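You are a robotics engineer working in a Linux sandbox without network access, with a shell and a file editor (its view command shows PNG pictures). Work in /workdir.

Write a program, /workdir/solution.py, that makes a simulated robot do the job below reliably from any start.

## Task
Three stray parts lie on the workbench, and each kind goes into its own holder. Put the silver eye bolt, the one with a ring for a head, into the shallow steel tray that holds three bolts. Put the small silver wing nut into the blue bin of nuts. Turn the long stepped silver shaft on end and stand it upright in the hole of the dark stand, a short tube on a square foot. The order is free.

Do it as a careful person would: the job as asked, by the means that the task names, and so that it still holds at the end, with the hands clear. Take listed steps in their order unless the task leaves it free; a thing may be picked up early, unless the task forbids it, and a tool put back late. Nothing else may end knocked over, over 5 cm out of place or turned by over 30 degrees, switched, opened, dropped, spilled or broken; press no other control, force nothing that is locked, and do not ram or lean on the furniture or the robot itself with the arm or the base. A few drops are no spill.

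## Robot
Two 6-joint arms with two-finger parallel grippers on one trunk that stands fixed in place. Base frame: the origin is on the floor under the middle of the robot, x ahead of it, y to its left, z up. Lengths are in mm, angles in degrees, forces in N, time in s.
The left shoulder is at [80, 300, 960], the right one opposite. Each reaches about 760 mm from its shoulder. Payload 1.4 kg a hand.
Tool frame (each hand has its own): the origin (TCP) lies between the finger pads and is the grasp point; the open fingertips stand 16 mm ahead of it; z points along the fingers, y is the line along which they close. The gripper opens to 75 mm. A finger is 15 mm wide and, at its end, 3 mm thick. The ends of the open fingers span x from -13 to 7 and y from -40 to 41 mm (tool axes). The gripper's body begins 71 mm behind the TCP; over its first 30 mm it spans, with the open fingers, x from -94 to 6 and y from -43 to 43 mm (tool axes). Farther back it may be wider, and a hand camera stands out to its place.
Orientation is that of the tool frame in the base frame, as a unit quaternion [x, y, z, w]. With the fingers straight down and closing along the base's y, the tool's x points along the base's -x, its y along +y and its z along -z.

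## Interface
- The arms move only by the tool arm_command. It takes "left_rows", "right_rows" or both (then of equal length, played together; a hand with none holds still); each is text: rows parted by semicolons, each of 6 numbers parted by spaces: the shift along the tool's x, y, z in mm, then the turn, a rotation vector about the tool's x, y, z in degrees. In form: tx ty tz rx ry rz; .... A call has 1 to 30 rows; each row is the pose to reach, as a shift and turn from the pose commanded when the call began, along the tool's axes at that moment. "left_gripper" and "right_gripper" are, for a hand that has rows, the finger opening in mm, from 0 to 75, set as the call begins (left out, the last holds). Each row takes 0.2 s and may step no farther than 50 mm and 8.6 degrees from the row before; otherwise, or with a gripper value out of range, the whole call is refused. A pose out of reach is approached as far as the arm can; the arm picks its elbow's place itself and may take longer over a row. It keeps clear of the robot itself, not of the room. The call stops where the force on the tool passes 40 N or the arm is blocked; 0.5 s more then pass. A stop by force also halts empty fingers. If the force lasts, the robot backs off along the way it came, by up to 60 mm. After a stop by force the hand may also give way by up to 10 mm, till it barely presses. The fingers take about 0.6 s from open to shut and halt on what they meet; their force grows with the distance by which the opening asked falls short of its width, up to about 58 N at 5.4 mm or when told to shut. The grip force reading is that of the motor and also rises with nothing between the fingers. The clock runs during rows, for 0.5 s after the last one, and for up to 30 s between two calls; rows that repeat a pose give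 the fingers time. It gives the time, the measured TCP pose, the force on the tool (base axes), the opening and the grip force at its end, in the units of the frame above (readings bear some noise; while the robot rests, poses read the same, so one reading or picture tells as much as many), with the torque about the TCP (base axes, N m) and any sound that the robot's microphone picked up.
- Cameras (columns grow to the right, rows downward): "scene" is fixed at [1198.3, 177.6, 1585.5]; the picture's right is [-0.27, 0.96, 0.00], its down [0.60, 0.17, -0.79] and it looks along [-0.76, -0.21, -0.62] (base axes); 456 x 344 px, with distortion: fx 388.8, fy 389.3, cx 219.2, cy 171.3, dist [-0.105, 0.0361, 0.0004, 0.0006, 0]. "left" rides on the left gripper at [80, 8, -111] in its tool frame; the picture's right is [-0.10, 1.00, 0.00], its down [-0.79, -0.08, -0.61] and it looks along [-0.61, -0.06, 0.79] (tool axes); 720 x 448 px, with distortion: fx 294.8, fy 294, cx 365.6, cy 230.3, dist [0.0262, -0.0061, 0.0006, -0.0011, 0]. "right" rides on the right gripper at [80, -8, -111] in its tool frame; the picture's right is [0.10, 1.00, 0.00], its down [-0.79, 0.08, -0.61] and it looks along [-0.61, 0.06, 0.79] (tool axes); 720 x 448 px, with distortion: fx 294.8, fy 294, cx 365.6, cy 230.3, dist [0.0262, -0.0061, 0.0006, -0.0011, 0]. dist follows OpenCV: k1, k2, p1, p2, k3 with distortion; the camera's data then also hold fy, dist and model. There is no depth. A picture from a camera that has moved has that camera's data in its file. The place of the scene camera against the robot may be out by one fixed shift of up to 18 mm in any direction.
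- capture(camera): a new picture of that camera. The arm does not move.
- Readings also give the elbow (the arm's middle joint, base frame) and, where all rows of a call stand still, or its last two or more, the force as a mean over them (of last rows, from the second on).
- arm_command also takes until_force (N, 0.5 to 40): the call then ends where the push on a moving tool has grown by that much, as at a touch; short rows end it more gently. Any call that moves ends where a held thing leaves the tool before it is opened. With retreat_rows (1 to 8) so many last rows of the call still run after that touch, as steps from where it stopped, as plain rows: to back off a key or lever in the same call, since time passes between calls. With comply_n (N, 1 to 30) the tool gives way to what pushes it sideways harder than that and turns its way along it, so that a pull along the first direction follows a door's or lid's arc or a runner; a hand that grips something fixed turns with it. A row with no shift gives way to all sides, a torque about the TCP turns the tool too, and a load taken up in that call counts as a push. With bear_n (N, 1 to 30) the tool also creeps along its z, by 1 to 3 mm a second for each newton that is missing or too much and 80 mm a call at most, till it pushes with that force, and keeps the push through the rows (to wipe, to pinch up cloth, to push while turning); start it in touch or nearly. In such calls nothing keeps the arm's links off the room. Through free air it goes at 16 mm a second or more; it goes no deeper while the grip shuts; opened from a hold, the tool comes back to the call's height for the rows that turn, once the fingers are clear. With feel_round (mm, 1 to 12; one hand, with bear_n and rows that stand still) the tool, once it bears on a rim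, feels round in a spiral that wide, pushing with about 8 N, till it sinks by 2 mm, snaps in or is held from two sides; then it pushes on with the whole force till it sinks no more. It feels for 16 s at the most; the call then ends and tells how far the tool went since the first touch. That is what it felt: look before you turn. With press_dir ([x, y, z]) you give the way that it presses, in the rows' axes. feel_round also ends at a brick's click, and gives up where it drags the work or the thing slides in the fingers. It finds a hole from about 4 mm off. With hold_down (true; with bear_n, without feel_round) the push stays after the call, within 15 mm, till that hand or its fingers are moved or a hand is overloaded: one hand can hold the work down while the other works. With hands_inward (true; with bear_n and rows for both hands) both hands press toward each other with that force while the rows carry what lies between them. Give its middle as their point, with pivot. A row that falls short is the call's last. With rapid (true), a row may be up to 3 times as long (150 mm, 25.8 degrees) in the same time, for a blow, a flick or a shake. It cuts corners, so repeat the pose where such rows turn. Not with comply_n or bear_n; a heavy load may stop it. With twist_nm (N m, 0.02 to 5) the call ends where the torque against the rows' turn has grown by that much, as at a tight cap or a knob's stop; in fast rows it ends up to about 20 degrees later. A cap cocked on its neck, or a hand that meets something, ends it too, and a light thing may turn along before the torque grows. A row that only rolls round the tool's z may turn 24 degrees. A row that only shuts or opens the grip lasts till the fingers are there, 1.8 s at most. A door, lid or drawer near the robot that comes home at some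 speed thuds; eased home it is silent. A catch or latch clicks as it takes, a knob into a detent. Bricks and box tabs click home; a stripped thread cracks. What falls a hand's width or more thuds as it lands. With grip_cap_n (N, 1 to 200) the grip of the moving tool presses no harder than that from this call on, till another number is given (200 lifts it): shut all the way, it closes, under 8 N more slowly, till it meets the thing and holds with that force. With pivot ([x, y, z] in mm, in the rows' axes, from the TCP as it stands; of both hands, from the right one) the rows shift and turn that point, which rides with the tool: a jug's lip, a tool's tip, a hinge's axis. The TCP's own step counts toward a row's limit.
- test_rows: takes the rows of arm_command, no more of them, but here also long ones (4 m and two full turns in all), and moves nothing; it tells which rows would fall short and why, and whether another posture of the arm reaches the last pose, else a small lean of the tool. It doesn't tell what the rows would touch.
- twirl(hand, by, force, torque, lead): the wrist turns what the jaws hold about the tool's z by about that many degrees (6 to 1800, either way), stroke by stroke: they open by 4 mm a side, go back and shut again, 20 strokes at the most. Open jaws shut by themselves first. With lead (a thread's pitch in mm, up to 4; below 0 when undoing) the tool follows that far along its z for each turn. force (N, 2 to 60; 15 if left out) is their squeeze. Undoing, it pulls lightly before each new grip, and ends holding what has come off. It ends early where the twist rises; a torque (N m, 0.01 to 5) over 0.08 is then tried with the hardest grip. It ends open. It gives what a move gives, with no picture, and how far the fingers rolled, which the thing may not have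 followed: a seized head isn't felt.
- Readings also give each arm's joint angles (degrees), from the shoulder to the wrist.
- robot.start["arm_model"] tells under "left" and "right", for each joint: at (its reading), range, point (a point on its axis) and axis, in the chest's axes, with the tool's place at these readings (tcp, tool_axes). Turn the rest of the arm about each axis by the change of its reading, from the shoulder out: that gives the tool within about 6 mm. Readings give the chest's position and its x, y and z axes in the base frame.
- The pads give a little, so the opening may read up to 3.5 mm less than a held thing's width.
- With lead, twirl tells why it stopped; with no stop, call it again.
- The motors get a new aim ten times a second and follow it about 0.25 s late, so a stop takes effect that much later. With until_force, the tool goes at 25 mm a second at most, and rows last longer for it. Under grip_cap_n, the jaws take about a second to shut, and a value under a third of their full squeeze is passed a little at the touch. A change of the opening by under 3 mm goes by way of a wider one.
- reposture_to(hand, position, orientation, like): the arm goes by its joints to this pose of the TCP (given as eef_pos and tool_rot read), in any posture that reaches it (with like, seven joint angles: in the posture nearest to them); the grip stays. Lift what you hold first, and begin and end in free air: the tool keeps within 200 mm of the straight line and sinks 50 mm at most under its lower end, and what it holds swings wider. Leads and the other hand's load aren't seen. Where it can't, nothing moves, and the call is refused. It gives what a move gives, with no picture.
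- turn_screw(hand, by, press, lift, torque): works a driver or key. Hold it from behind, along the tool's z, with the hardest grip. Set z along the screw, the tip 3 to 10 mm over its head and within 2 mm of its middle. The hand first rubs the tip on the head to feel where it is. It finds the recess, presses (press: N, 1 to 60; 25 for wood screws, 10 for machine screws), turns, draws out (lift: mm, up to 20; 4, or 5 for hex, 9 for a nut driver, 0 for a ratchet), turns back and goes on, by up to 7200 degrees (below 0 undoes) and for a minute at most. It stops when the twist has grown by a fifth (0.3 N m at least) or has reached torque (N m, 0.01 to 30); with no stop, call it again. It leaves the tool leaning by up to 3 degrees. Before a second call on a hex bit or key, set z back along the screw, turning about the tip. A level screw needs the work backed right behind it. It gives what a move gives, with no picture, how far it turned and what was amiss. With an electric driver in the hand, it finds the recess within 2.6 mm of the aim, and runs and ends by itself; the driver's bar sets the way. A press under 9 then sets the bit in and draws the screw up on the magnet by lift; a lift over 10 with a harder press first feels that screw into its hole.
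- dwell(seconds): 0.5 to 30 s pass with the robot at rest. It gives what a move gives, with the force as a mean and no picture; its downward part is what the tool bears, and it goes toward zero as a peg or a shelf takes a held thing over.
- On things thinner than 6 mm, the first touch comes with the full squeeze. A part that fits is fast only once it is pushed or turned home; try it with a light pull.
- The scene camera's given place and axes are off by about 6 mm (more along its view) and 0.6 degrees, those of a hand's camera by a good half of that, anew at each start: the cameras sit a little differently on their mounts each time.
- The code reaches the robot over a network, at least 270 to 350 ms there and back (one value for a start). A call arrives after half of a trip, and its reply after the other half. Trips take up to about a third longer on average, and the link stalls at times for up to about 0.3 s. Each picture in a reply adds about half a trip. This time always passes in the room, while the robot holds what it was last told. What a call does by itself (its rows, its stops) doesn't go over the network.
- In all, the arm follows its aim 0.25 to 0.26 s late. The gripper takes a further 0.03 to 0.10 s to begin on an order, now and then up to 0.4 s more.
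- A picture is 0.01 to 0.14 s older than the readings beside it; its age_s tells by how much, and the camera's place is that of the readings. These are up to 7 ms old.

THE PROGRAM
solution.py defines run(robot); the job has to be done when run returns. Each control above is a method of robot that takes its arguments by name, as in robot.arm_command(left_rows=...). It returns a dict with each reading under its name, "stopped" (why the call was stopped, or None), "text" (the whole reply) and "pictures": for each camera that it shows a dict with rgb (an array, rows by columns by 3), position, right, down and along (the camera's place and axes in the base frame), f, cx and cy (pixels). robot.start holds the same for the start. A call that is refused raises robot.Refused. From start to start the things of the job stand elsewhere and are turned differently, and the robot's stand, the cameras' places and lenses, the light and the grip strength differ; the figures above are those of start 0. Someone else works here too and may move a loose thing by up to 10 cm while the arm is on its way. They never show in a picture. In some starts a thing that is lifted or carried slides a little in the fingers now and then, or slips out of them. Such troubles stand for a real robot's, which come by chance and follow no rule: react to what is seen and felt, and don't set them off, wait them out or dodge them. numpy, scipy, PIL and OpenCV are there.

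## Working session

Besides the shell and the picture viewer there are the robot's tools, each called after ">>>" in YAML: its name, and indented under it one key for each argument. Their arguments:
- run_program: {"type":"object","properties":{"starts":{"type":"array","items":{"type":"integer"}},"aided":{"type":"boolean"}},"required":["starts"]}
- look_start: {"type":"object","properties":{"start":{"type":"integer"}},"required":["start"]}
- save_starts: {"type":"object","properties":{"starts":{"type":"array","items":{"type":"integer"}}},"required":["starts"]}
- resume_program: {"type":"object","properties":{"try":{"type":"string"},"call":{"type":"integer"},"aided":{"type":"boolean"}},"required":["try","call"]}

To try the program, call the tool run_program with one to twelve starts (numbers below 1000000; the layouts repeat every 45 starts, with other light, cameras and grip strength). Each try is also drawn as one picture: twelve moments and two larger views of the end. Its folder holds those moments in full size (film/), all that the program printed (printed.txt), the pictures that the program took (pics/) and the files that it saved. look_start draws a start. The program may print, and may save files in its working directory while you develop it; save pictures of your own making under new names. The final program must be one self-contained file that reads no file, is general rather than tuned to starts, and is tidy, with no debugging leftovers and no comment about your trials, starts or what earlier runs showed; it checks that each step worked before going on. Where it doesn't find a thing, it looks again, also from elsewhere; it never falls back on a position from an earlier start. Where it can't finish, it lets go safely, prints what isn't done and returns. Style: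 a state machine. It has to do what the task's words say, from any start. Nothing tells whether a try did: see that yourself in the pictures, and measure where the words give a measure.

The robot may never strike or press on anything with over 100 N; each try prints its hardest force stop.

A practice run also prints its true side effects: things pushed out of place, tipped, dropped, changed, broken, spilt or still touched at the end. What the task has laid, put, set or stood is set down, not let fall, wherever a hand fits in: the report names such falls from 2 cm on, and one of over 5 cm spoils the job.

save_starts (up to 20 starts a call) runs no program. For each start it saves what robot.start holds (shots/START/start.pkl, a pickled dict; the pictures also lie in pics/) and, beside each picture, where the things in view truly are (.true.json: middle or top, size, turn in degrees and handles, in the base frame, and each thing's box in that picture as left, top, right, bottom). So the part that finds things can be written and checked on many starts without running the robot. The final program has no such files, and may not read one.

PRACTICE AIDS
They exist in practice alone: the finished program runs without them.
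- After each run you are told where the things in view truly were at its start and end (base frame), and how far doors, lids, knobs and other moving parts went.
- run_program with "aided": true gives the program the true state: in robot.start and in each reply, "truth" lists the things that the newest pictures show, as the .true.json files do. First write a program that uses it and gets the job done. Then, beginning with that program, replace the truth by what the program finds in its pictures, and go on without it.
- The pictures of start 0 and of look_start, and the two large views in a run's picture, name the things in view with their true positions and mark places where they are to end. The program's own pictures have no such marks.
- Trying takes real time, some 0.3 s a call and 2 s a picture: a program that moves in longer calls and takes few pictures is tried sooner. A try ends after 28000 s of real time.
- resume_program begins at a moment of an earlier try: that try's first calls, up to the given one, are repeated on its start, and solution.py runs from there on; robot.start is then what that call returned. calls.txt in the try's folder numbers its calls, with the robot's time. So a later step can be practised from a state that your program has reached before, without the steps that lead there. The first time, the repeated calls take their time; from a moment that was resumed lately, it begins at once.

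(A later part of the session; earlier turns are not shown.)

```bash
cd /workdir && sed -n 330,630p src/70_job.py; cat dev/verdict.py
```

```text
            log("drag", hand.miss())
            if length(hand.miss()[:2]) < 3:
                break
            hand.correct(0.7, (1, 1, 0, 0, 0, 0.5))
            hand.follow([hand.goal], 5)
        hand.steady()
        return self.let_lie

    def lift(self):
        """Lifts the thing and makes sure that it came along."""
        hand = self.hand
        if hand.held.shape.weight:
            hand.bear(hand.held.shape.weight)
        hand.move(self.planner(hand).way_out(self.way[0], hand.width, hand.held, 60)[1:], 10)
        if not self.holds():
            return self.recover
        return self.set_aside if not self.move.to_holder else self.raise_shaft if self.holder == "stand" else self.carry

    def set_aside(self):
        """Carries the part to its target on the bench and lowers it there."""
        hand = self.hand
        way = self.planner(hand).way_out(self.target @ hand.held.pose.inverse(), self.move.pinch.opening, hand.held, 60)
        self.travel(hand, way[-1])
        if not self.holds():
            return self.recover
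        self.descend(hand, way)
        if hand.weight:
            hand.bear(0.0)
        return self.let_lie

    def put_back(self):
        """Makes the place that the part came from its target."""
        self.target = self.source
        self.plans += 2
        return self.set_aside

    def let_lie(self):
        """Lets go of a thing that rests on the bench and looks where it lies."""
        hand, name = self.hand, self.move.name
        thing = hand.held.at(hand.tool)
        thing.pose = on_bench(*thing.centre[:2], thing.pose.yaw) @ Frame(np.multiply(thing.shape.centre, (-1, -1, 0)))
        self.spot, hand.weight = thing.centre, 0.0
        hand.relax()
        self.release(self.move.pinch.opening)
        self.back_off(hand)
        self.world.things[name] = thing
        views = [self.world.look(hand)]
        views.append(self.inspect(thing, views))
        views.append(self.world.look())
        self.world.keep(name, fit(thing, views, self.world.others(name)))
        log("lies", self.world.things[name])
        if self.world.things[name].match < thing.shape.least_match:
            self.relocate(name, self.spot, views)
        return self.plan

    # ------------------------------------------------------------ states: into the tray or the bin

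    def way_to_box(self):
        hand, box = self.hand, self.world.things[self.holder]
        planner = self.planner(hand)
        self.place, cost = planner.place(hand.held, box, self.place)
        if cost > SOUND:
            self.place, cost = min((self.place, cost), planner.place(hand.held, box), key=lambda place: place[1])
        log("place", self.place, cost)
        tool = planner.placing(hand.held, box, self.place[None])[0][0]
        top = box.balls[0][:, 2].max() + 35
        return planner.way_out(tool, self.move.pinch.loose, hand.held, max(top - lowest_tip(tool, 0), 45)), cost

    def carry(self):
        """Brings the part over its box and makes sure of both."""
        hand = self.hand
        way, cost = self.way_to_box()
        if cost > HOPELESS:
            return self.put_back
        self.travel(hand, way[-1])
        view = self.world.look(hand)
        if not self.holds():
            return self.recover
        if self.world.in_place(self.holder, view) is False:
            self.place = None
            found = self.relocate(self.holder, self.world.things[self.holder].centre, [view])
            return self.again(self.carry) if found else self.put_back
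        return self.lay

    def lay(self):
        """Lowers the part to the floor of its box and lets go; if something is in the way, it tries elsewhere."""
        hand, box = self.hand, self.world.things[self.holder]
        way = self.way_to_box()[0]
        hand.move(way[-1])
        high = self.descend(hand, way)
        part = hand.held.at(hand.tool)
        drop = part.centre[2] - part.shape.centre[2] - BENCH - box.shape.floor[2]
        log("drop", drop)
        if self.holds() and (drop > 46 or (high > 9 and drop > 18 + 12 * self.faults)):
            hand.move(way[1:])
            self.world.inside[self.holder].append(Thing(HEX_NUT, box.pose.inverse() @ Frame(part.centre - drop * UP)))
            self.place = None
            return self.again(self.carry)
        self.spot, self.after_stop = part.centre, self.check_box
        self.release(self.move.pinch.loose)
        hand.move(way[1:], 10)
        return self.check_box

    def check_box(self):
        """Looks into the box for the part, from one side after another."""
        box, views = self.world.things[self.holder], []
        local = box.pose.inverse().place(self.spot[None])[0]
        inner = box.shape.floor[:2] - 25
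        spot = box.pose.place(np.r_[np.clip(local[:2], -inner, inner), 10][None])[0]
        for radius in (15, 25, 40):
            views.append(self.peek(spot + level_ring(0, 0, radius)[::8], 170 + radius, 70, views))
            if self.world.lies_in(self.part, self.holder, views, self.spot):
                return self.choose
        return self.plan if self.relocate(self.part, spot, views) else self.give_up("it was not seen there")

    # ------------------------------------------------------------ states: into the stand

    def shaft_tool(self, height):
        """The tool's pose with the shaft upright at a height over the bottom of the hole."""
        heading, rest, lean = seating(self.place)
        return upright(self.world.things["stand"], heading, height, lean) @ self.hand.held.pose.inverse()

    def foot(self):
        """Where the held shaft's round end is, from the middle of the hole's bottom."""
        shaft = self.hand.held.at(self.hand.tool)
        return (shaft.pose @ SHAFT_FOOT).origin - self.world.things["stand"].pose.origin - HOLE_BOTTOM * UP

    def reaches_stand(self):
        self.place, cost = self.planner(self.hand).place(self.hand.held, self.world.things["stand"])
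        log("stand", self.place, cost)
        return cost < HOPELESS

    def side_views(self, views):
        """These views and a new one of the scene camera, all anchored on the stand."""
        return [anchored(view, self.world.things["stand"]) for view in (*views, self.world.look())]

    def raise_shaft(self):
        """Turns the shaft on end over the stand."""
        hand = self.hand
        if not self.reaches_stand():
            return self.put_back
        self.travel(hand, self.shaft_tool(HOLE_DEPTH + 35))
        hand.correct(share=np.ones(6))
        hand.move(self.shaft_tool(HOLE_DEPTH + 20))
        hand.settle(2, 3)
        self.sights = []
        return self.sight if self.holds() else self.recover

    def sight(self):
        """Looks from two sides with the other hand, to see the stand and how the shaft now hangs in the grip."""
        hand, stand = self.hand, self.world.things["stand"]
        axis = stand.pose.origin + np.outer((5, 25, 45, 70, 100, 150), UP)
        self.stations = []
        for _ in range(2):
            self.sights.append(self.peek(axis, 230, 25, self.sights[-3:]))
            self.stations.append(self.partner(hand).tool)
        views = self.sights[-2:]
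        if not any([self.world.confirm("stand", view) for view in views]):
            return self.again(self.raise_shaft) if self.relocate("stand", stand.centre, views) else self.put_back
        views = self.side_views(views)
        seen = fit_held(hand.held, hand.tool, views)
        log("hanging", seen.match, hand.held.at(hand.tool).pose.change_to(seen.pose))
        if seen.match < HANGING_MATCH:
            return self.again(self.sight)
        hand.held = seen.at(hand.tool.inverse())
        if not self.reaches_stand():
            return self.put_back
        change = hand.tool.change_to(self.shaft_tool(HOLE_DEPTH + 20))
        return self.align if length(change[:3]) < 30 and length(change[3:]) < 10 else self.again(self.raise_shaft)

    def align(self):
        """Brings the shaft in line with the hole, till the views from both sides show it there."""
        hand, helper = self.hand, self.partner(self.hand)
        for _ in range(4):
            if self.planner(hand).strain(self.shaft_tool(HOLE_DEPTH)) > 6 and not self.reaches_stand():
                return self.put_back
            hand.move(self.shaft_tool(HOLE_DEPTH + 8), 8)
            hand.settle(1.0, 5)
            views = []
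            for station in sorted(self.stations, key=lambda station: length(station.origin - helper.tool.origin)):
                self.travel(helper, station)
                views.append(self.world.look(helper, calibrate=False))
            seen = fit_upright(hand.held.at(hand.tool), self.side_views(views))
            log("over", hand.miss(), seen.match, hand.held.at(hand.tool).pose.change_to(seen.pose))
            if seen.match < HANGING_MATCH:
                return self.again(self.sight)
            hand.held = seen.at(hand.tool.inverse())
            log("foot", self.foot())
            if length(self.foot()[:2]) < 1.2:
                break
        return self.insert

    def insert(self):
        """Lets the shaft sink under a part of its own weight; if it stays on the rim, it is lifted again."""
        hand = self.hand
        self.park(self.partner(hand))
        hand.move(self.shaft_tool(HOLE_DEPTH - 4), 6)
        hand.bear(SHAFT.weight - 1.3)
        log("enter", self.foot())
        if self.foot()[2] > HOLE_DEPTH - 7:
            hand.tremble()
            log("tremble", self.foot())
        hand.weight = SHAFT.weight
        if self.foot()[2] < HOLE_DEPTH - 7:
            rest = seating(self.place)[1]
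            hand.move(self.shaft_tool(rest - 2), 6)
            for _ in range(4):
                log("down", self.foot())
                if self.foot()[2] < rest + 2:
                    break
                hand.correct(0.8, (0, 0, 1, 0, 0, 0))
                hand.follow([hand.goal], 6)
            if self.foot()[2] < min(max(rest, MOST_SLIDE) + 6 + 3 * self.faults, max(29, rest + 2)):
                return self.stand
        hand.move(self.shaft_tool(HOLE_DEPTH + 15), 8)
        hand.settle(2, 2)
        return self.again(self.align)

    def stand(self):
        """Lets go of the shaft in the hole, after resting it on the bottom where the hand can go that low."""
        hand = self.hand
        if seating(self.place)[1] < 5:
            hand.bear(0.0)
            hand.relax()
            log("borne", self.foot())
        self.world.things["shaft"] = Thing(SHAFT, upright(self.world.things["stand"], 0.0, 0.0))
        self.after_stop, hand.held, hand.weight = self.check_stand, None, 0.0
        hand.fingers(OPEN)
        hand.relax()
        hand.move(hand.tool.shifted(hand.tool.axes[:, 2] * (-60, -60, 0) + 10 * UP), 12)
        return self.check_stand

    def check_stand(self):
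        """Looks whether the shaft stands upright on the bottom of the hole."""
        guess, views = self.world.things["shaft"], []
        self.park(self.hand)
        for _ in range(3):
            views.append(self.peek(guess.balls[0][::4], 300, 30, views))
            seen = fit_upright(guess, self.side_views(views))
            off = (guess.pose @ SHAFT_FOOT).change_to(seen.pose @ SHAFT_FOOT)
            log("standing", seen.match, off)
            if seen.match > HANGING_MATCH and length(off[:3]) < 7 and length(off[3:]) < 6:
                return self.choose
        return self.plan if self.relocate("shaft", guess.centre, views) else self.give_up("it was not seen there")

    # ------------------------------------------------------------ states: troubles and the end

    def again(self, state):
        """Another try with the part in hand; after too many it is put back and gripped anew."""
        self.faults += 1
        return state if self.faults <= MOST_FAULTS else self.put_back

    def recover(self):
        """Steadies the arms after a stop or a slip; what is still held is put back."""
        if self.hand is not None and self.hand.held is not None and not self.holds():
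            self.spot, self.hand.held, self.hand.weight = self.hand.tool.origin, None, 0.0
        for hand in self.hands:
            hand.resume()
        if self.hand is not None and self.hand.held is not None:
            thing = self.hand.held.at(self.hand.tool)
            if thing.centre[2] - thing.shape.centre[2] < BENCH + 8:
                return self.let_lie
            self.back_off(self.hand, 50)
            return self.put_back
        for hand in self.hands:
            if hand.tool.origin[2] < BENCH + 150:
                hand.fingers(min(hand.width + 15, OPEN))
                self.back_off(hand)
        return self.after_stop

    def look_for(self):
        """Looks for the thing of the last move on the bench, and then in its box if it was lost over that."""
        box = self.world.things.get(self.holder) if self.holder in self.world.inside else None
        if self.relocate(self.move.name, self.spot) or self.move.name != self.part or box is None:
            return self.plan
        return self.check_box if length((self.spot - box.centre)[:2]) < box.shape.reach + 20 else self.plan

    def abandon(self):
        """Lowers what is still held as far as it goes and lets go of it."""
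        for hand in self.hands:
            hand.resume()
            if hand.held is not None:
                if self.stops == MOST_STOPS:
                    hand.move(raised(hand.tool, BENCH - hand.held.at(hand.tool).balls[0][:, 2].min()), 8)
                hand.bear(0.0)
                self.release(OPEN)

    def finish(self):
        """Takes both hands clear of the work."""
        self.after_stop = self.finish
        for hand in self.hands:
            self.park(hand)


def run(robot):
    Job(robot).run()
import sys,re,glob,os,numpy as np
for d in sorted(glob.glob('/workdir/runs/%s*'%sys.argv[1]),key=lambda d:int(d.split('start')[-1])):
    L=open(d+'/calls.log').read(); last={}
    for m in re.finditer(r'\|(\w+) (-?\d+) (-?\d+) (-?\d+) y(-?\d+) t(-?\d+)',L): last[m[1]]=np.array(m.groups()[1:],float)
    def local(a,b):
        if a not in last or b not in last: return None
        v=last[a][:2]-last[b][:2]; t=np.radians(last[b][3]); return (round(v[0]*np.cos(t)+v[1]*np.sin(t)),round(-v[0]*np.sin(t)+v[1]*np.cos(t)),int(last[a][2]))
    b,n,s=local('bolt','tray'),local('nut','bin'),local('shaft','stand')
    ok=[b and abs(b[0])<75 and abs(b[1])<50 and 865<b[2]<885, n and abs(n[0])<74 and abs(n[1])<116 and 865<n[2]<890, s and abs(s[0])<4 and abs(s[1])<4 and s[2]<966] if last else ['?']
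    c=lambda k:len(re.findall('> STATE '+k,L))
    print(os.path.basename(d)[4:],'OK' if all(ok) else 'FAIL',b,n,s,'calls',L.count('\n#'),*[f'{k}:{c(k)}' for k,u in(('grasp',4),('look_for',0),('recover',0),('sight',1),('insert',1),('put_back',0)) if c(k)>u],'search:%d'%(len(re.findall('> search',L))-6),'drops',re.findall(r'> drop (-?\d+)',L),'CAP'*('> CAP' in L),'TRACE'*('Traceback' in L))
```

>>> run_program:
  starts: [71,74,75,76,78,79,80,81,82,83,84,90]
  aided: true

```text
start 71: the program ran to its end; ended at 715 s after 324 calls; force stops 0; side effects: wing nut was let fall 3 cm into its place; picture: runs/029_start71/film.png
truly, at the start (base frame, mm): eye bolt middle [570.0, 60.0, 864.0], turned 0.0 degrees; bolt tray middle [670.0, 200.0, 874.0], turned 0.0 degrees; wing nut middle [566.0, -5.0, 870.0], turned 176.0 degrees; parts bin middle [735.0, -139.0, 922.0], turned -174.0 degrees; layshaft middle [579.0, 180.0, 876.0], turned -94.0 degrees; shaft stand middle [701.0, 70.0, 884.0], turned -129.0 degrees; flange bolt middle [661.0, 200.0, 872.0], turned 0.0 degrees; flange bolt middle [671.0, 227.0, 872.0], turned 0.0 degrees; flange bolt middle [651.0, 173.0, 872.0], turned 0.0 degrees; nut middle [698.0, -152.0, 868.0], turned 10.0 degrees; nut middle [695.0, -109.0, 868.0], turned -59.0 degrees; nut middle [693.0, -84.0, 868.0], turned -128.0 degrees; nut middle [730.0, -143.0, 868.0], turned -13.0 degrees; nut middle [728.0, -116.0, 868.0], turned -82.0 degrees; nut middle [724.0, -69.0, 868.0], turned -151.0 degrees; nut middle [779.0, -146.0, 868.0], turned -36.0 degrees
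truly, at the end (base frame, mm): eye bolt middle [717.0, 201.0, 868.0], turned 65.0 degrees; bolt tray middle [672.0, 200.0, 874.0], turned 0.0 degrees; parts bin middle [706.0, -146.0, 922.0], turned -155.0 degrees; layshaft middle [701.0, 70.0, 963.0], turned -18.0 degrees; shaft stand middle [699.0, 70.0, 884.0], turned -129.0 degrees; flange bolt middle [662.0, 205.0, 871.0], turned -4.0 degrees; flange bolt middle [672.0, 227.0, 872.0], turned 0.0 degrees; flange bolt middle [652.0, 178.0, 871.0], turned -4.0 degrees; nut middle [675.0, -170.0, 868.0], turned 29.0 degrees; nut middle [658.0, -130.0, 868.0], turned -40.0 degrees; nut middle [648.0, -106.0, 868.0], turned -109.0 degrees; nut middle [703.0, -151.0, 868.0], turned 6.0 degrees; nut middle [691.0, -126.0, 868.0], turned -63.0 degrees; nut middle [672.0, -82.0, 868.0], turned -132.0 degrees
All three parts are in their holders.

start 74: the program ran to its end; ended at 710 s after 271 calls; force stops 0; side effects: none; picture: runs/029_start74/film.png
truly, at the start (base frame, mm): eye bolt middle [570.0, 60.0, 864.0], turned 0.0 degrees; bolt tray middle [670.0, 200.0, 874.0], turned 0.0 degrees; wing nut middle [618.0, -25.0, 870.0], turned -102.0 degrees; parts bin middle [705.0, -212.0, 922.0], turned -111.0 degrees; layshaft middle [579.0, 180.0, 876.0], turned -94.0 degrees; shaft stand middle [709.0, 35.0, 884.0], turned 154.0 degrees; nut middle [637.0, -224.0, 868.0], turned -65.0 degrees; nut middle [637.0, -191.0, 868.0], turned -88.0 degrees; nut middle [660.0, -235.0, 868.0], turned 4.0 degrees; flange bolt middle [661.0, 200.0, 872.0], turned 0.0 degrees; flange bolt middle [671.0, 227.0, 872.0], turned 0.0 degrees; flange bolt middle [651.0, 173.0, 872.0], turned 0.0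 degrees; nut middle [681.0, -208.0, 868.0], turned -19.0 degrees; nut middle [664.0, -153.0, 868.0], turned -111.0 degrees; nut middle [700.0, -251.0, 868.0], turned 73.0 degrees; nut middle [707.0, -218.0, 868.0], turned 50.0 degrees
truly, at the end (base frame, mm): eye bolt middle [717.0, 198.0, 868.0], turned 64.0 degrees; bolt tray middle [671.0, 200.0, 874.0], turned 0.0 degrees; wing nut middle [708.0, -187.0, 874.0], turned 169.0 degrees; parts bin middle [706.0, -212.0, 922.0], turned -111.0 degrees; layshaft middle [708.0, 34.0, 963.0], turned -17.0 degrees; shaft stand middle [709.0, 35.0, 884.0], turned 154.0 degrees; nut middle [637.0, -224.0, 868.0], turned -65.0 degrees; nut middle [638.0, -191.0, 868.0], turned -88.0 degrees; nut middle [661.0, -235.0, 868.0], turned 4.0 degrees; flange bolt middle [662.0, 205.0, 871.0], turned -4.0 degrees; flange bolt middle [672.0, 222.0, 871.0], turned 4.0 degrees; flange bolt middle [652.0, 178.0, 871.0], turned -4.0 degrees; nut middle [682.0, -208.0, 868.0], turned -19.0 degrees; nut middle [701.0, -252.0, 868.0], turned 73.0 degrees; nut middle [665.0, -153.0, 868.0], turned -111.0 degrees; nut middle [707.0, -218.0, 868.0], turned 50.0 degrees
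The step lift broke off: stopped in row 10 (left hand): the held thing left the tool; the commanded pose is now the measured one
All three parts are in their holders.

start 75: the program ran to its end; ended at 574 s after 248 calls; force stops 0; side effects: none; picture: runs/029_start75/film.png
truly, at the start (base frame, mm): eye bolt middle [570.0, 110.0, 864.0], turned 0.0 degrees; bolt tray middle [670.0, 250.0, 874.0], turned 0.0 degrees; wing nut middle [659.0, 109.0, 870.0], turned 63.0 degrees; parts bin middle [632.0, -61.0, 922.0], turned 81.0 degrees; layshaft middle [579.0, 230.0, 876.0], turned -94.0 degrees; shaft stand middle [750.0, 94.0, 884.0], turned 107.0 degrees; flange bolt middle [651.0, 223.0, 872.0], turned 0.0 degrees; flange bolt middle [661.0, 250.0, 872.0], turned 0.0 degrees; flange bolt middle [671.0, 277.0, 872.0], turned 0.0 degrees; nut middle [629.0, -56.0, 868.0], turned -118.0 degrees; nut middle [656.0, -60.0, 868.0], turned 173.0 degrees; nut middle [628.0, -21.0, 868.0], turned -95.0 degrees; nut middle [703.0, -67.0, 868.0], turned 104.0 degrees; nut middle [671.0, -29.0, 868.0], turned -164.0 degrees; nut middle [696.0, -34.0, 868.0], turned 127.0 degrees; synchro ring middle [835.0, 330.0, 864.0], turned -90.0 degrees
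truly, at the end (base frame, mm): eye bolt middle [712.0, 249.0, 868.0], turned 63.0 degrees; bolt tray middle [671.0, 250.0, 874.0], turned 0.0 degrees; wing nut middle [640.0, -89.0, 875.0], turned 72.0 degrees; parts bin middle [632.0, -61.0, 922.0], turned 81.0 degrees; layshaft middle [751.0, 94.0, 963.0], turned -8.0 degrees; shaft stand middle [750.0, 94.0, 884.0], turned 107.0 degrees; flange bolt middle [651.0, 223.0, 872.0], turned 0.0 degrees; flange bolt middle [661.0, 245.0, 871.0], turned 4.0 degrees; flange bolt middle [671.0, 277.0, 872.0], turned 0.0 degrees; nut middle [629.0, -56.0, 868.0], turned -118.0 degrees; nut middle [656.0, -60.0, 868.0], turned 173.0 degrees; nut middle [628.0, -21.0, 868.0], turned -95.0 degrees
truly, parts that move: right workbench drawer slides from 0 (shut) to 565 (open) mm: 0 at the start, 0 to 0 on the way, 0 at the end; ball bearing inner race turns from 0 (shut) to 360 (open) degrees: -0 at the start, -0 to -0 on the way, -0 at the end
All three parts are in their holders.

start 76: the program ran to its end; ended at 502 s after 227 calls; force stops 0; side effects: none; picture: runs/029_start76/film.png
truly, at the start (base frame, mm): eye bolt middle [494.0, 54.0, 864.0], turned -87.0 degrees; bolt tray middle [620.0, 250.0, 874.0], turned 0.0 degrees; wing nut middle [575.0, 65.0, 870.0], turned -28.0 degrees; parts bin middle [643.0, -162.0, 922.0], turned 149.0 degrees; layshaft middle [529.0, 230.0, 876.0], turned -94.0 degrees; shaft stand middle [781.0, 99.0, 884.0], turned -83.0 degrees; flange bolt middle [601.0, 223.0, 872.0], turned 0.0 degrees; flange bolt middle [611.0, 250.0, 872.0], turned 0.0 degrees; flange bolt middle [621.0, 277.0, 872.0], turned 0.0 degrees; nut middle [605.0, -151.0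, 868.0], turned -27.0 degrees; nut middle [660.0, -220.0, 868.0], turned -3.0 degrees; nut middle [637.0, -163.0, 868.0], turned -49.0 degrees; nut middle [628.0, -114.0, 868.0], turned -96.0 degrees; nut middle [674.0, -193.0, 868.0], turned -72.0 degrees; nut middle [651.0, -139.0, 868.0], turned -119.0 degrees; nut middle [642.0, -93.0, 868.0], turned -165.0 degrees
truly, at the end (base frame, mm): eye bolt middle [669.0, 252.0, 868.0], turned 62.0 degrees; bolt tray middle [620.0, 250.0, 874.0], turned 0.0 degrees; wing nut middle [718.0, -104.0, 874.0], turned 39.0 degrees; parts bin middle [643.0, -162.0, 922.0], turned 150.0 degrees; layshaft middle [780.0, 100.0, 963.0], turned -14.0 degrees; shaft stand middle [781.0, 99.0, 884.0], turned -83.0 degrees; flange bolt middle [611.0, 250.0, 872.0], turned 0.0 degrees; flange bolt middle [601.0, 223.0, 872.0], turned 0.0 degrees; flange bolt middle [621.0, 277.0, 872.0], turned 0.0 degrees; nut middle [605.0, -151.0, 868.0], turned -26.0 degrees; nut middle [660.0, -220.0, 868.0], turned -3.0 degrees; nut middle [637.0, -163.0, 868.0], turned -49.0 degrees; nut middle [674.0, -193.0, 868.0], turned -72.0 degrees; nut middle [628.0, -114.0, 868.0], turned -95.0 degrees; nut middle [651.0, -139.0, 868.0], turned -118.0 degrees; nut middle [642.0, -92.0, 868.0], turned -164.0 degrees
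truly, parts that move: ball bearing inner race turns from 0 (shut) to 360 (open) degrees: -0 at the start, -0 to -0 on the way, -0 at the end
All three parts are in their holders.

start 78: the program ran to its end; ended at 385 s after 168 calls; force stops 0; side effects: none; picture: runs/029_start78/film.png
truly, at the start (base frame, mm): eye bolt middle [521.0, 18.0, 864.0], turned 88.0 degrees; bolt tray middle [620.0, 200.0, 874.0], turned 0.0 degrees; wing nut middle [577.0, 11.0, 870.0], turned -140.0 degrees; parts bin middle [654.0, -199.0, 922.0], turned -133.0 degrees; layshaft middle [529.0, 180.0, 876.0], turned -94.0 degrees; shaft stand middle [728.0, 42.0, 884.0], turned -107.0 degrees; nut middle [586.0, -185.0, 868.0], turned -87.0 degrees; flange bolt middle [621.0, 227.0, 872.0], turned 0.0 degrees; flange bolt middle [611.0, 200.0, 872.0], turned 0.0 degrees; nut middle [604.0, -203.0, 868.0], turned -18.0 degrees; flange bolt middle [601.0, 173.0, 872.0], turned 0.0 degrees; nut middle [635.0, -234.0, 868.0], turned 51.0 degrees; nut middle [599.0, -154.0, 868.0], turned -110.0 degrees; nut middle [633.0, -186.0, 868.0], turned -41.0 degrees; nut middle [653.0, -205.0, 868.0], turned 28.0 degrees; synchro ring middle [785.0, 280.0, 864.0], turned -90.0 degrees
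truly, at the end (base frame, mm): eye bolt middle [661.0, 195.0, 868.0], turned 65.0 degrees; bolt tray middle [620.0, 200.0, 874.0], turned 0.0 degrees; wing nut middle [665.0, -175.0, 874.0], turned 145.0 degrees; parts bin middle [654.0, -199.0, 922.0], turned -133.0 degrees; layshaft middle [729.0, 41.0, 963.0], turned -21.0 degrees; shaft stand middle [728.0, 42.0, 884.0], turned -107.0 degrees; nut middle [586.0, -185.0, 868.0], turned -87.0 degrees; flange bolt middle [621.0, 227.0, 872.0], turned 0.0 degrees; flange bolt middle [611.0, 200.0, 872.0], turned 0.0 degrees; nut middle [604.0, -203.0, 868.0], turned -18.0 degrees; flange bolt middle [601.0, 173.0, 872.0], turned 0.0 degrees; nut middle [635.0, -234.0, 868.0], turned 51.0 degrees; nut middle [599.0, -154.0, 868.0], turned -110.0 degrees; nut middle [633.0, -186.0, 868.0], turned -41.0 degrees; nut middle [653.0, -205.0, 868.0], turned 28.0 degrees
truly, parts that move: right workbench drawer slides from 0 (shut) to 565 (open) mm: 0 at the start, 0 to 0 on the way, 0 at the end; ball bearing inner race turns from 0 (shut) to 360 (open) degrees: -0 at the start, -0 to -0 on the way, -0 at the end
All three parts are in their holders.

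start 79: the program ran to its end; ended at 535 s after 230 calls; force stops 0; side effects: none; picture: runs/029_start79/film.png
truly, at the start (base frame, mm): eye bolt middle [588.0, 14.0, 864.0], turned 126.0 degrees; bolt tray middle [620.0, 200.0, 874.0], turned 0.0 degrees; wing nut middle [523.0, -1.0, 870.0], turned 94.0 degrees; parts bin middle [570.0, -223.0, 922.0], turned 27.0 degrees; layshaft middle [529.0, 180.0, 876.0], turned -94.0 degrees; shaft stand middle [728.0, 64.0, 884.0], turned -71.0 degrees; nut middle [527.0, -232.0, 868.0], turned 165.0 degrees; nut middle [513.0, -206.0, 868.0], turned -126.0 degrees; nut middle [549.0, -272.0, 868.0], turned 96.0 degrees; nut middle [561.0, -294.0, 868.0], turned 27.0 degrees; flange bolt middle [621.0, 227.0, 872.0], turned 0.0 degrees; flange bolt middle [611.0, 200.0, 872.0], turned 0.0 degrees; flange bolt middle [601.0, 173.0, 872.0], turned 0.0 degrees; synchro ring middle [785.0, 280.0, 864.0], turned -90.0 degrees; right workbench drawer middle [737.0, -149.0, 735.0], slid to 0.0 (shut 0.0, open 565.0); round pump cover middle [798.0, 390.0, 867.0], turned -90.0 degrees
truly, at the end (base frame, mm): eye bolt middle [659.0, 195.0, 868.0], turned -121.0 degrees; bolt tray middle [620.0, 201.0, 874.0], turned 0.0 degrees; parts bin middle [570.0, -223.0, 922.0], turned 27.0 degrees; layshaft middle [728.0, 64.0, 963.0], turned -9.0 degrees; shaft stand middle [728.0, 64.0, 884.0], turned -71.0 degrees; nut middle [527.0, -232.0, 868.0], turned 165.0 degrees; nut middle [549.0, -272.0, 868.0], turned 96.0 degrees; nut middle [512.0, -206.0, 868.0], turned -126.0 degrees; nut middle [561.0, -294.0, 868.0], turned 27.0 degrees; flange bolt middle [621.0, 233.0, 871.0], turned -5.0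 degrees; flange bolt middle [611.0, 206.0, 871.0], turned -5.0 degrees; flange bolt middle [601.0, 179.0, 871.0], turned -5.0 degrees
truly, parts that move: right workbench drawer slides from 0 (shut) to 565 (open) mm: 0 at the start, 0 to 0 on the way, 0 at the end; ball bearing inner race turns from 0 (shut) to 360 (open) degrees: -0 at the start, -0 to -0 on the way, -0 at the end
All three parts are in their holders.

start 80: the program ran to its end; ended at 526 s after 256 calls; force stops 0; side effects: none; picture: runs/029_start80/film.png
truly, at the start (base frame, mm): eye bolt middle [520.0, 110.0, 864.0], turned 0.0 degrees; bolt tray middle [620.0, 250.0, 874.0], turned 0.0 degrees; wing nut middle [608.0, 70.0, 870.0], turned -107.0 degrees; parts bin middle [636.0, -129.0, 922.0], turned -87.0 degrees; layshaft middle [529.0, 230.0, 876.0], turned -94.0 degrees; shaft stand middle [753.0, 120.0, 884.0], turned -144.0 degrees; flange bolt middle [601.0, 223.0, 872.0], turned 0.0 degrees; flange bolt middle [611.0, 250.0, 872.0], turned 0.0 degrees; flange bolt middle [621.0, 277.0, 872.0], turned 0.0 degrees; nut middle [579.0, -168.0, 868.0], turned -41.0 degrees; nut middle [565.0, -137.0, 868.0], turned -64.0 degrees; nut middle [605.0, -168.0, 868.0], turned 28.0 degrees; nut middle [612.0, -135.0, 868.0], turned 5.0 degrees; nut middle [575.0, -92.0, 868.0], turned -87.0 degrees; nut middle [648.0, -167.0, 868.0], turned 97.0 degrees; nut middle [599.0, -90.0, 868.0], turned -18.0 degrees
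truly, at the end (base frame, mm): eye bolt middle [662.0, 249.0, 868.0], turned 63.0 degrees; bolt tray middle [620.0, 250.0, 874.0], turned 0.0 degrees; wing nut middle [624.0, -96.0, 873.0], turned -176.0 degrees; parts bin middle [636.0, -129.0, 922.0], turned -87.0 degrees; layshaft middle [754.0, 119.0, 963.0], turned -15.0 degrees; shaft stand middle [753.0, 120.0, 884.0], turned -144.0 degrees; flange bolt middle [611.0, 250.0, 872.0], turned 0.0 degrees; flange bolt middle [601.0, 223.0, 872.0], turned 0.0 degrees; flange bolt middle [621.0, 277.0, 872.0], turned 0.0 degrees; nut middle [579.0, -168.0, 868.0], turned -41.0 degrees; nut middle [565.0, -137.0, 868.0], turned -64.0 degrees; nut middle [605.0, -168.0, 868.0], turned 28.0 degrees; nut middle [612.0, -135.0, 868.0], turned 5.0 degrees; nut middle [575.0, -92.0, 868.0], turned -87.0 degrees; nut middle [648.0, -167.0, 868.0], turned 97.0 degrees; nut middle [640.0, -134.0, 868.0], turned 74.0 degrees
truly, parts that move: dowel pin slides from 0 (shut) to 10 (open) mm: 0 at the start, 0 to 0 on the way, 0 at the end; ball bearing inner race turns from 0 (shut) to 360 (open) degrees: -0 at the start, -0 to -0 on the way, -0 at the end
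All three parts are in their holders.

start 81: the program ran to its end; ended at 448 s after 199 calls; force stops 0; side effects: none; picture: runs/029_start81/film.png
truly, at the start (base frame, mm): eye bolt middle [586.0, 70.0, 864.0], turned -85.0 degrees; bolt tray middle [620.0, 250.0, 874.0], turned 0.0 degrees; wing nut middle [509.0, 108.0, 870.0], turned -25.0 degrees; parts bin middle [592.0, -159.0, 922.0], turned -133.0 degrees; layshaft middle [529.0, 230.0, 876.0], turned -94.0 degrees; shaft stand middle [710.0, 91.0, 884.0], turned -146.0 degrees; flange bolt middle [601.0, 223.0, 872.0], turned 0.0 degrees; flange bolt middle [611.0, 250.0, 872.0], turned 0.0 degrees; flange bolt middle [621.0, 277.0, 872.0], turned 0.0 degrees; synchro ring middle [785.0, 330.0, 864.0], turned -90.0 degrees; idler gear middle [790.0, 230.0, 874.0], turned -90.0 degrees; right workbench drawer middle [737.0, -99.0, 735.0], slid to 0.0 (shut 0.0, open 565.0); round pump cover middle [798.0, 440.0, 867.0], turned -90.0 degrees
truly, at the end (base frame, mm): eye bolt middle [662.0, 251.0, 868.0], turned 63.0 degrees; bolt tray middle [620.0, 250.0, 874.0], turned 0.0 degrees; parts bin middle [592.0, -159.0, 922.0], turned -133.0 degrees; layshaft middle [709.0, 91.0, 963.0], turned -18.0 degrees; shaft stand middle [707.0, 91.0, 884.0], turned -146.0 degrees; flange bolt middle [611.0, 250.0, 872.0], turned 0.0 degrees; flange bolt middle [601.0, 223.0, 872.0], turned 0.0 degrees; flange bolt middle [621.0, 277.0, 872.0], turned 0.0 degrees
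truly, parts that move: right workbench drawer slides from 0 (shut) to 565 (open) mm: 0 at the start, 0 to 0 on the way, 0 at the end; ball bearing inner race turns from 0 (shut) to 360 (open) degrees: -0 at the start, -0 to -0 on the way, -0 at the end; dowel pin slides from 0 (shut) to 10 (open) mm: 0 at the start, 0 to 0 on the way, 0 at the end
All three parts are in their holders.

start 82: the program ran to its end; ended at 439 s after 200 calls; force stops 0; side effects: none; picture: runs/029_start82/film.png
truly, at the start (base frame, mm): eye bolt middle [524.0, -71.0, 864.0], turned -156.0 degrees; bolt tray middle [620.0, 200.0, 874.0], turned 0.0 degrees; wing nut middle [574.0, 66.0, 870.0], turned 68.0 degrees; parts bin middle [673.0, -148.0, 922.0], turned -1.0 degrees; layshaft middle [529.0, 180.0, 876.0], turned -94.0 degrees; shaft stand middle [742.0, 36.0, 884.0], turned 159.0 degrees; flange bolt middle [621.0, 227.0, 872.0], turned 0.0 degrees; flange bolt middle [611.0, 200.0, 872.0], turned 0.0 degrees; flange bolt middle [601.0, 173.0, 872.0], turned 0.0 degrees; nut middle [632.0, -206.0, 868.0], turned -1.0 degrees; nut middle [631.0, -182.0, 868.0], turned 68.0 degrees; nut middle [630.0, -136.0, 868.0], turned 137.0 degrees; nut middle [677.0, -219.0, 868.0], turned 22.0 degrees; nut middle [630.0, -106.0, 868.0], turned -154.0 degrees; nut middle [678.0, -172.0, 868.0], turned 91.0 degrees; nut middle [678.0, -144.0, 868.0], turned 160.0 degrees
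truly, at the end (base frame, mm): eye bolt middle [657.0, 197.0, 868.0], turned -120.0 degrees; bolt tray middle [620.0, 200.0, 874.0], turned 0.0 degrees; wing nut middle [720.0, -99.0, 874.0], turned 45.0 degrees; parts bin middle [673.0, -148.0, 922.0], turned -1.0 degrees; layshaft middle [742.0, 35.0, 963.0], turned -21.0 degrees; shaft stand middle [740.0, 36.0, 884.0], turned 159.0 degrees; flange bolt middle [621.0, 227.0, 872.0], turned 0.0 degrees; flange bolt middle [611.0, 200.0, 872.0], turned 0.0 degrees; flange bolt middle [601.0, 173.0, 872.0], turned 0.0 degrees; nut middle [632.0, -206.0, 868.0], turned -1.0 degrees; nut middle [631.0, -182.0, 868.0], turned 68.0 degrees; nut middle [631.0, -136.0, 868.0], turned 137.0 degrees; nut middle [677.0, -219.0, 868.0], turned 22.0 degrees; nut middle [630.0, -106.0, 868.0], turned -154.0 degrees; nut middle [678.0, -172.0, 868.0], turned 91.0 degrees; nut middle [708.0, -208.0, 868.0], turned 45.0 degrees
truly, parts that move: dowel pin slides from 0 (shut) to 10 (open) mm: 0 at the start, 0 to 0 on the way, 0 at the end; ball bearing inner race turns from 0 (shut) to 360 (open) degrees: -0 at the start, -0 to -0 on the way, -0 at the end
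All three parts are in their holders.

start 83: the program ran to its end; ended at 407 s after 174 calls; force stops 0; side effects: none; picture: runs/029_start83/film.png
truly, at the start (base frame, mm): eye bolt middle [520.0, 60.0, 864.0], turned 0.0 degrees; bolt tray middle [620.0, 200.0, 874.0], turned 0.0 degrees; wing nut middle [541.0, -12.0, 870.0], turned -99.0 degrees; parts bin middle [651.0, -190.0, 922.0], turned 71.0 degrees; layshaft middle [529.0, 180.0, 876.0], turned -94.0 degrees; shaft stand middle [630.0, 83.0, 884.0], turned -84.0 degrees; flange bolt middle [621.0, 227.0, 872.0], turned 0.0 degrees; flange bolt middle [611.0, 200.0, 872.0], turned 0.0 degrees; flange bolt middle [601.0, 173.0, 872.0], turned 0.0 degrees; synchro ring middle [785.0, 280.0, 864.0], turned -90.0 degrees; right workbench drawer middle [737.0, -149.0, 735.0], slid to 0.0 (shut 0.0, open 565.0); round pump cover middle [798.0, 390.0, 867.0], turned -90.0 degrees; idler gear middle [790.0, 180.0, 874.0], turned -90.0 degrees; thrust washer middle [778.0, 503.0, 862.0], turned -90.0 degrees
truly, at the end (base frame, mm): eye bolt middle [669.0, 200.0, 868.0], turned 63.0 degrees; bolt tray middle [621.0, 200.0, 874.0], turned 0.0 degrees; parts bin middle [651.0, -190.0, 922.0], turned 72.0 degrees; layshaft middle [629.0, 83.0, 963.0], turned -15.0 degrees; shaft stand middle [630.0, 83.0, 884.0], turned -84.0 degrees; flange bolt middle [622.0, 222.0, 871.0], turned 5.0 degrees; flange bolt middle [612.0, 195.0, 871.0], turned 4.0 degrees; flange bolt middle [602.0, 168.0, 871.0], turned 5.0 degrees
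truly, parts that move: right workbench drawer slides from 0 (shut) to 565 (open) mm: 0 at the start, 0 to 0 on the way, 0 at the end; dowel pin slides from 0 (shut) to 10 (open) mm: 0 at the start, 0 to 0 on the way, 0 at the end; ball bearing inner race turns from 0 (shut) to 360 (open) degrees: -0 at the start, -0 to -0 on the way, -0 at the end
All three parts are in their holders.

start 84: the program ran to its end; ended at 468 s after 213 calls; force stops 0; side effects: none; picture: runs/029_start84/film.png
truly, at the start (base frame, mm): eye bolt middle [594.0, 72.0, 864.0], turned -100.0 degrees; bolt tray middle [620.0, 200.0, 874.0], turned 0.0 degrees; wing nut middle [499.0, 15.0, 870.0], turned 58.0 degrees; parts bin middle [661.0, -198.0, 922.0], turned -1.0 degrees; layshaft middle [529.0, 180.0, 876.0], turned -94.0 degrees; shaft stand middle [738.0, 54.0, 884.0], turned 176.0 degrees; nut middle [620.0, -256.0, 868.0], turned -1.0 degrees; flange bolt middle [621.0, 227.0, 872.0], turned 0.0 degrees; nut middle [619.0, -232.0, 868.0], turned 68.0 degrees; flange bolt middle [611.0, 200.0, 872.0], turned 0.0 degrees; flange bolt middle [601.0, 173.0, 872.0], turned 0.0 degrees; nut middle [619.0, -186.0, 868.0], turned 137.0 degrees; synchro ring middle [785.0, 280.0, 864.0], turned -90.0 degrees; right workbench drawer middle [737.0, -149.0, 735.0], slid to 0.0 (shut 0.0, open 565.0); idler gear middle [790.0, 180.0, 874.0], turned -90.0 degrees; thrust washer middle [778.0, 503.0, 862.0], turned -90.0 degrees
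truly, at the end (base frame, mm): eye bolt middle [671.0, 203.0, 868.0], turned 63.0 degrees; bolt tray middle [622.0, 200.0, 874.0], turned 0.0 degrees; parts bin middle [661.0, -198.0, 922.0], turned -1.0 degrees; layshaft middle [739.0, 54.0, 963.0], turned -20.0 degrees; shaft stand middle [738.0, 54.0, 884.0], turned 176.0 degrees; nut middle [620.0, -256.0, 868.0], turned -1.0 degrees; flange bolt middle [623.0, 233.0, 871.0], turned -5.0 degrees; nut middle [619.0, -232.0, 868.0], turned 68.0 degrees; flange bolt middle [612.0, 206.0, 871.0], turned -5.0 degrees; flange bolt middle [602.0, 179.0, 871.0], turned -5.0 degrees; nut middle [619.0, -186.0, 868.0], turned 137.0 degrees
truly, parts that move: right workbench drawer slides from 0 (shut) to 565 (open) mm: 0 at the start, 0 to 0 on the way, 0 at the end; ball bearing inner race turns from 0 (shut) to 360 (open) degrees: -0 at the start, -0 to -0 on the way, -0 at the end; dowel pin slides from 0 (shut) to 10 (open) mm: 0 at the start, 0 to 0 on the way, 0 at the end
All three parts are in their holders.

start 90: the program ran to its end; ended at 595 s after 259 calls; force stops 0; side effects: none; picture: runs/029_start90/film.png
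truly, at the start (base frame, mm): eye bolt middle [588.0, 118.0, 864.0], turned -73.0 degrees; bolt tray middle [620.0, 250.0, 874.0], turned 0.0 degrees; wing nut middle [577.0, -14.0, 870.0], turned 73.0 degrees; parts bin middle [623.0, -147.0, 922.0], turned -101.0 degrees; layshaft middle [529.0, 230.0, 876.0], turned -94.0 degrees; shaft stand middle [726.0, 101.0, 884.0], turned -78.0 degrees; flange bolt middle [601.0, 223.0, 872.0], turned 0.0 degrees; flange bolt middle [611.0, 250.0, 872.0], turned 0.0 degrees; flange bolt middle [621.0, 277.0, 872.0], turned 0.0 degrees; idler gear middle [790.0, 230.0, 874.0], turned -90.0 degrees; right workbench drawer middle [737.0, -99.0, 735.0], slid to 0.0 (shut 0.0, open 565.0); round pump cover middle [798.0, 440.0, 867.0], turned -90.0 degrees
truly, at the end (base frame, mm): eye bolt middle [665.0, 247.0, 868.0], turned 56.0 degrees; bolt tray middle [620.0, 250.0, 874.0], turned 0.0 degrees; parts bin middle [623.0, -147.0, 922.0], turned -101.0 degrees; layshaft middle [725.0, 102.0, 963.0], turned -17.0 degrees; shaft stand middle [725.0, 101.0, 884.0], turned -77.0 degrees; flange bolt middle [611.0, 250.0, 872.0], turned 0.0 degrees; flange bolt middle [601.0, 223.0, 872.0], turned 0.0 degrees; flange bolt middle [621.0, 277.0, 872.0], turned 0.0 degrees; nut middle [572.0, -97.0, 868.0], turned -101.0 degrees; nut middle [597.0, -100.0, 868.0], turned -32.0 degrees; nut middle [672.0, -112.0, 868.0], turned 106.0 degrees
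truly, parts that move: right workbench drawer slides from 0 (shut) to 565 (open) mm: 0 at the start, 0 to 0 on the way, 0 at the end; ball bearing inner race turns from 0 (shut) to 360 (open) degrees: -0 at the start, -0 to -0 on the way, -0 at the end; vice jaw slides from 0 (shut) to 80 (open) mm: -0 at the start, -0 to -0 on the way, -0 at the end; dowel pin slides from 0 (shut) to 10 (open) mm: 0 at the start, 0 to 0 on the way, 0 at the end
All three parts are in their holders.
```

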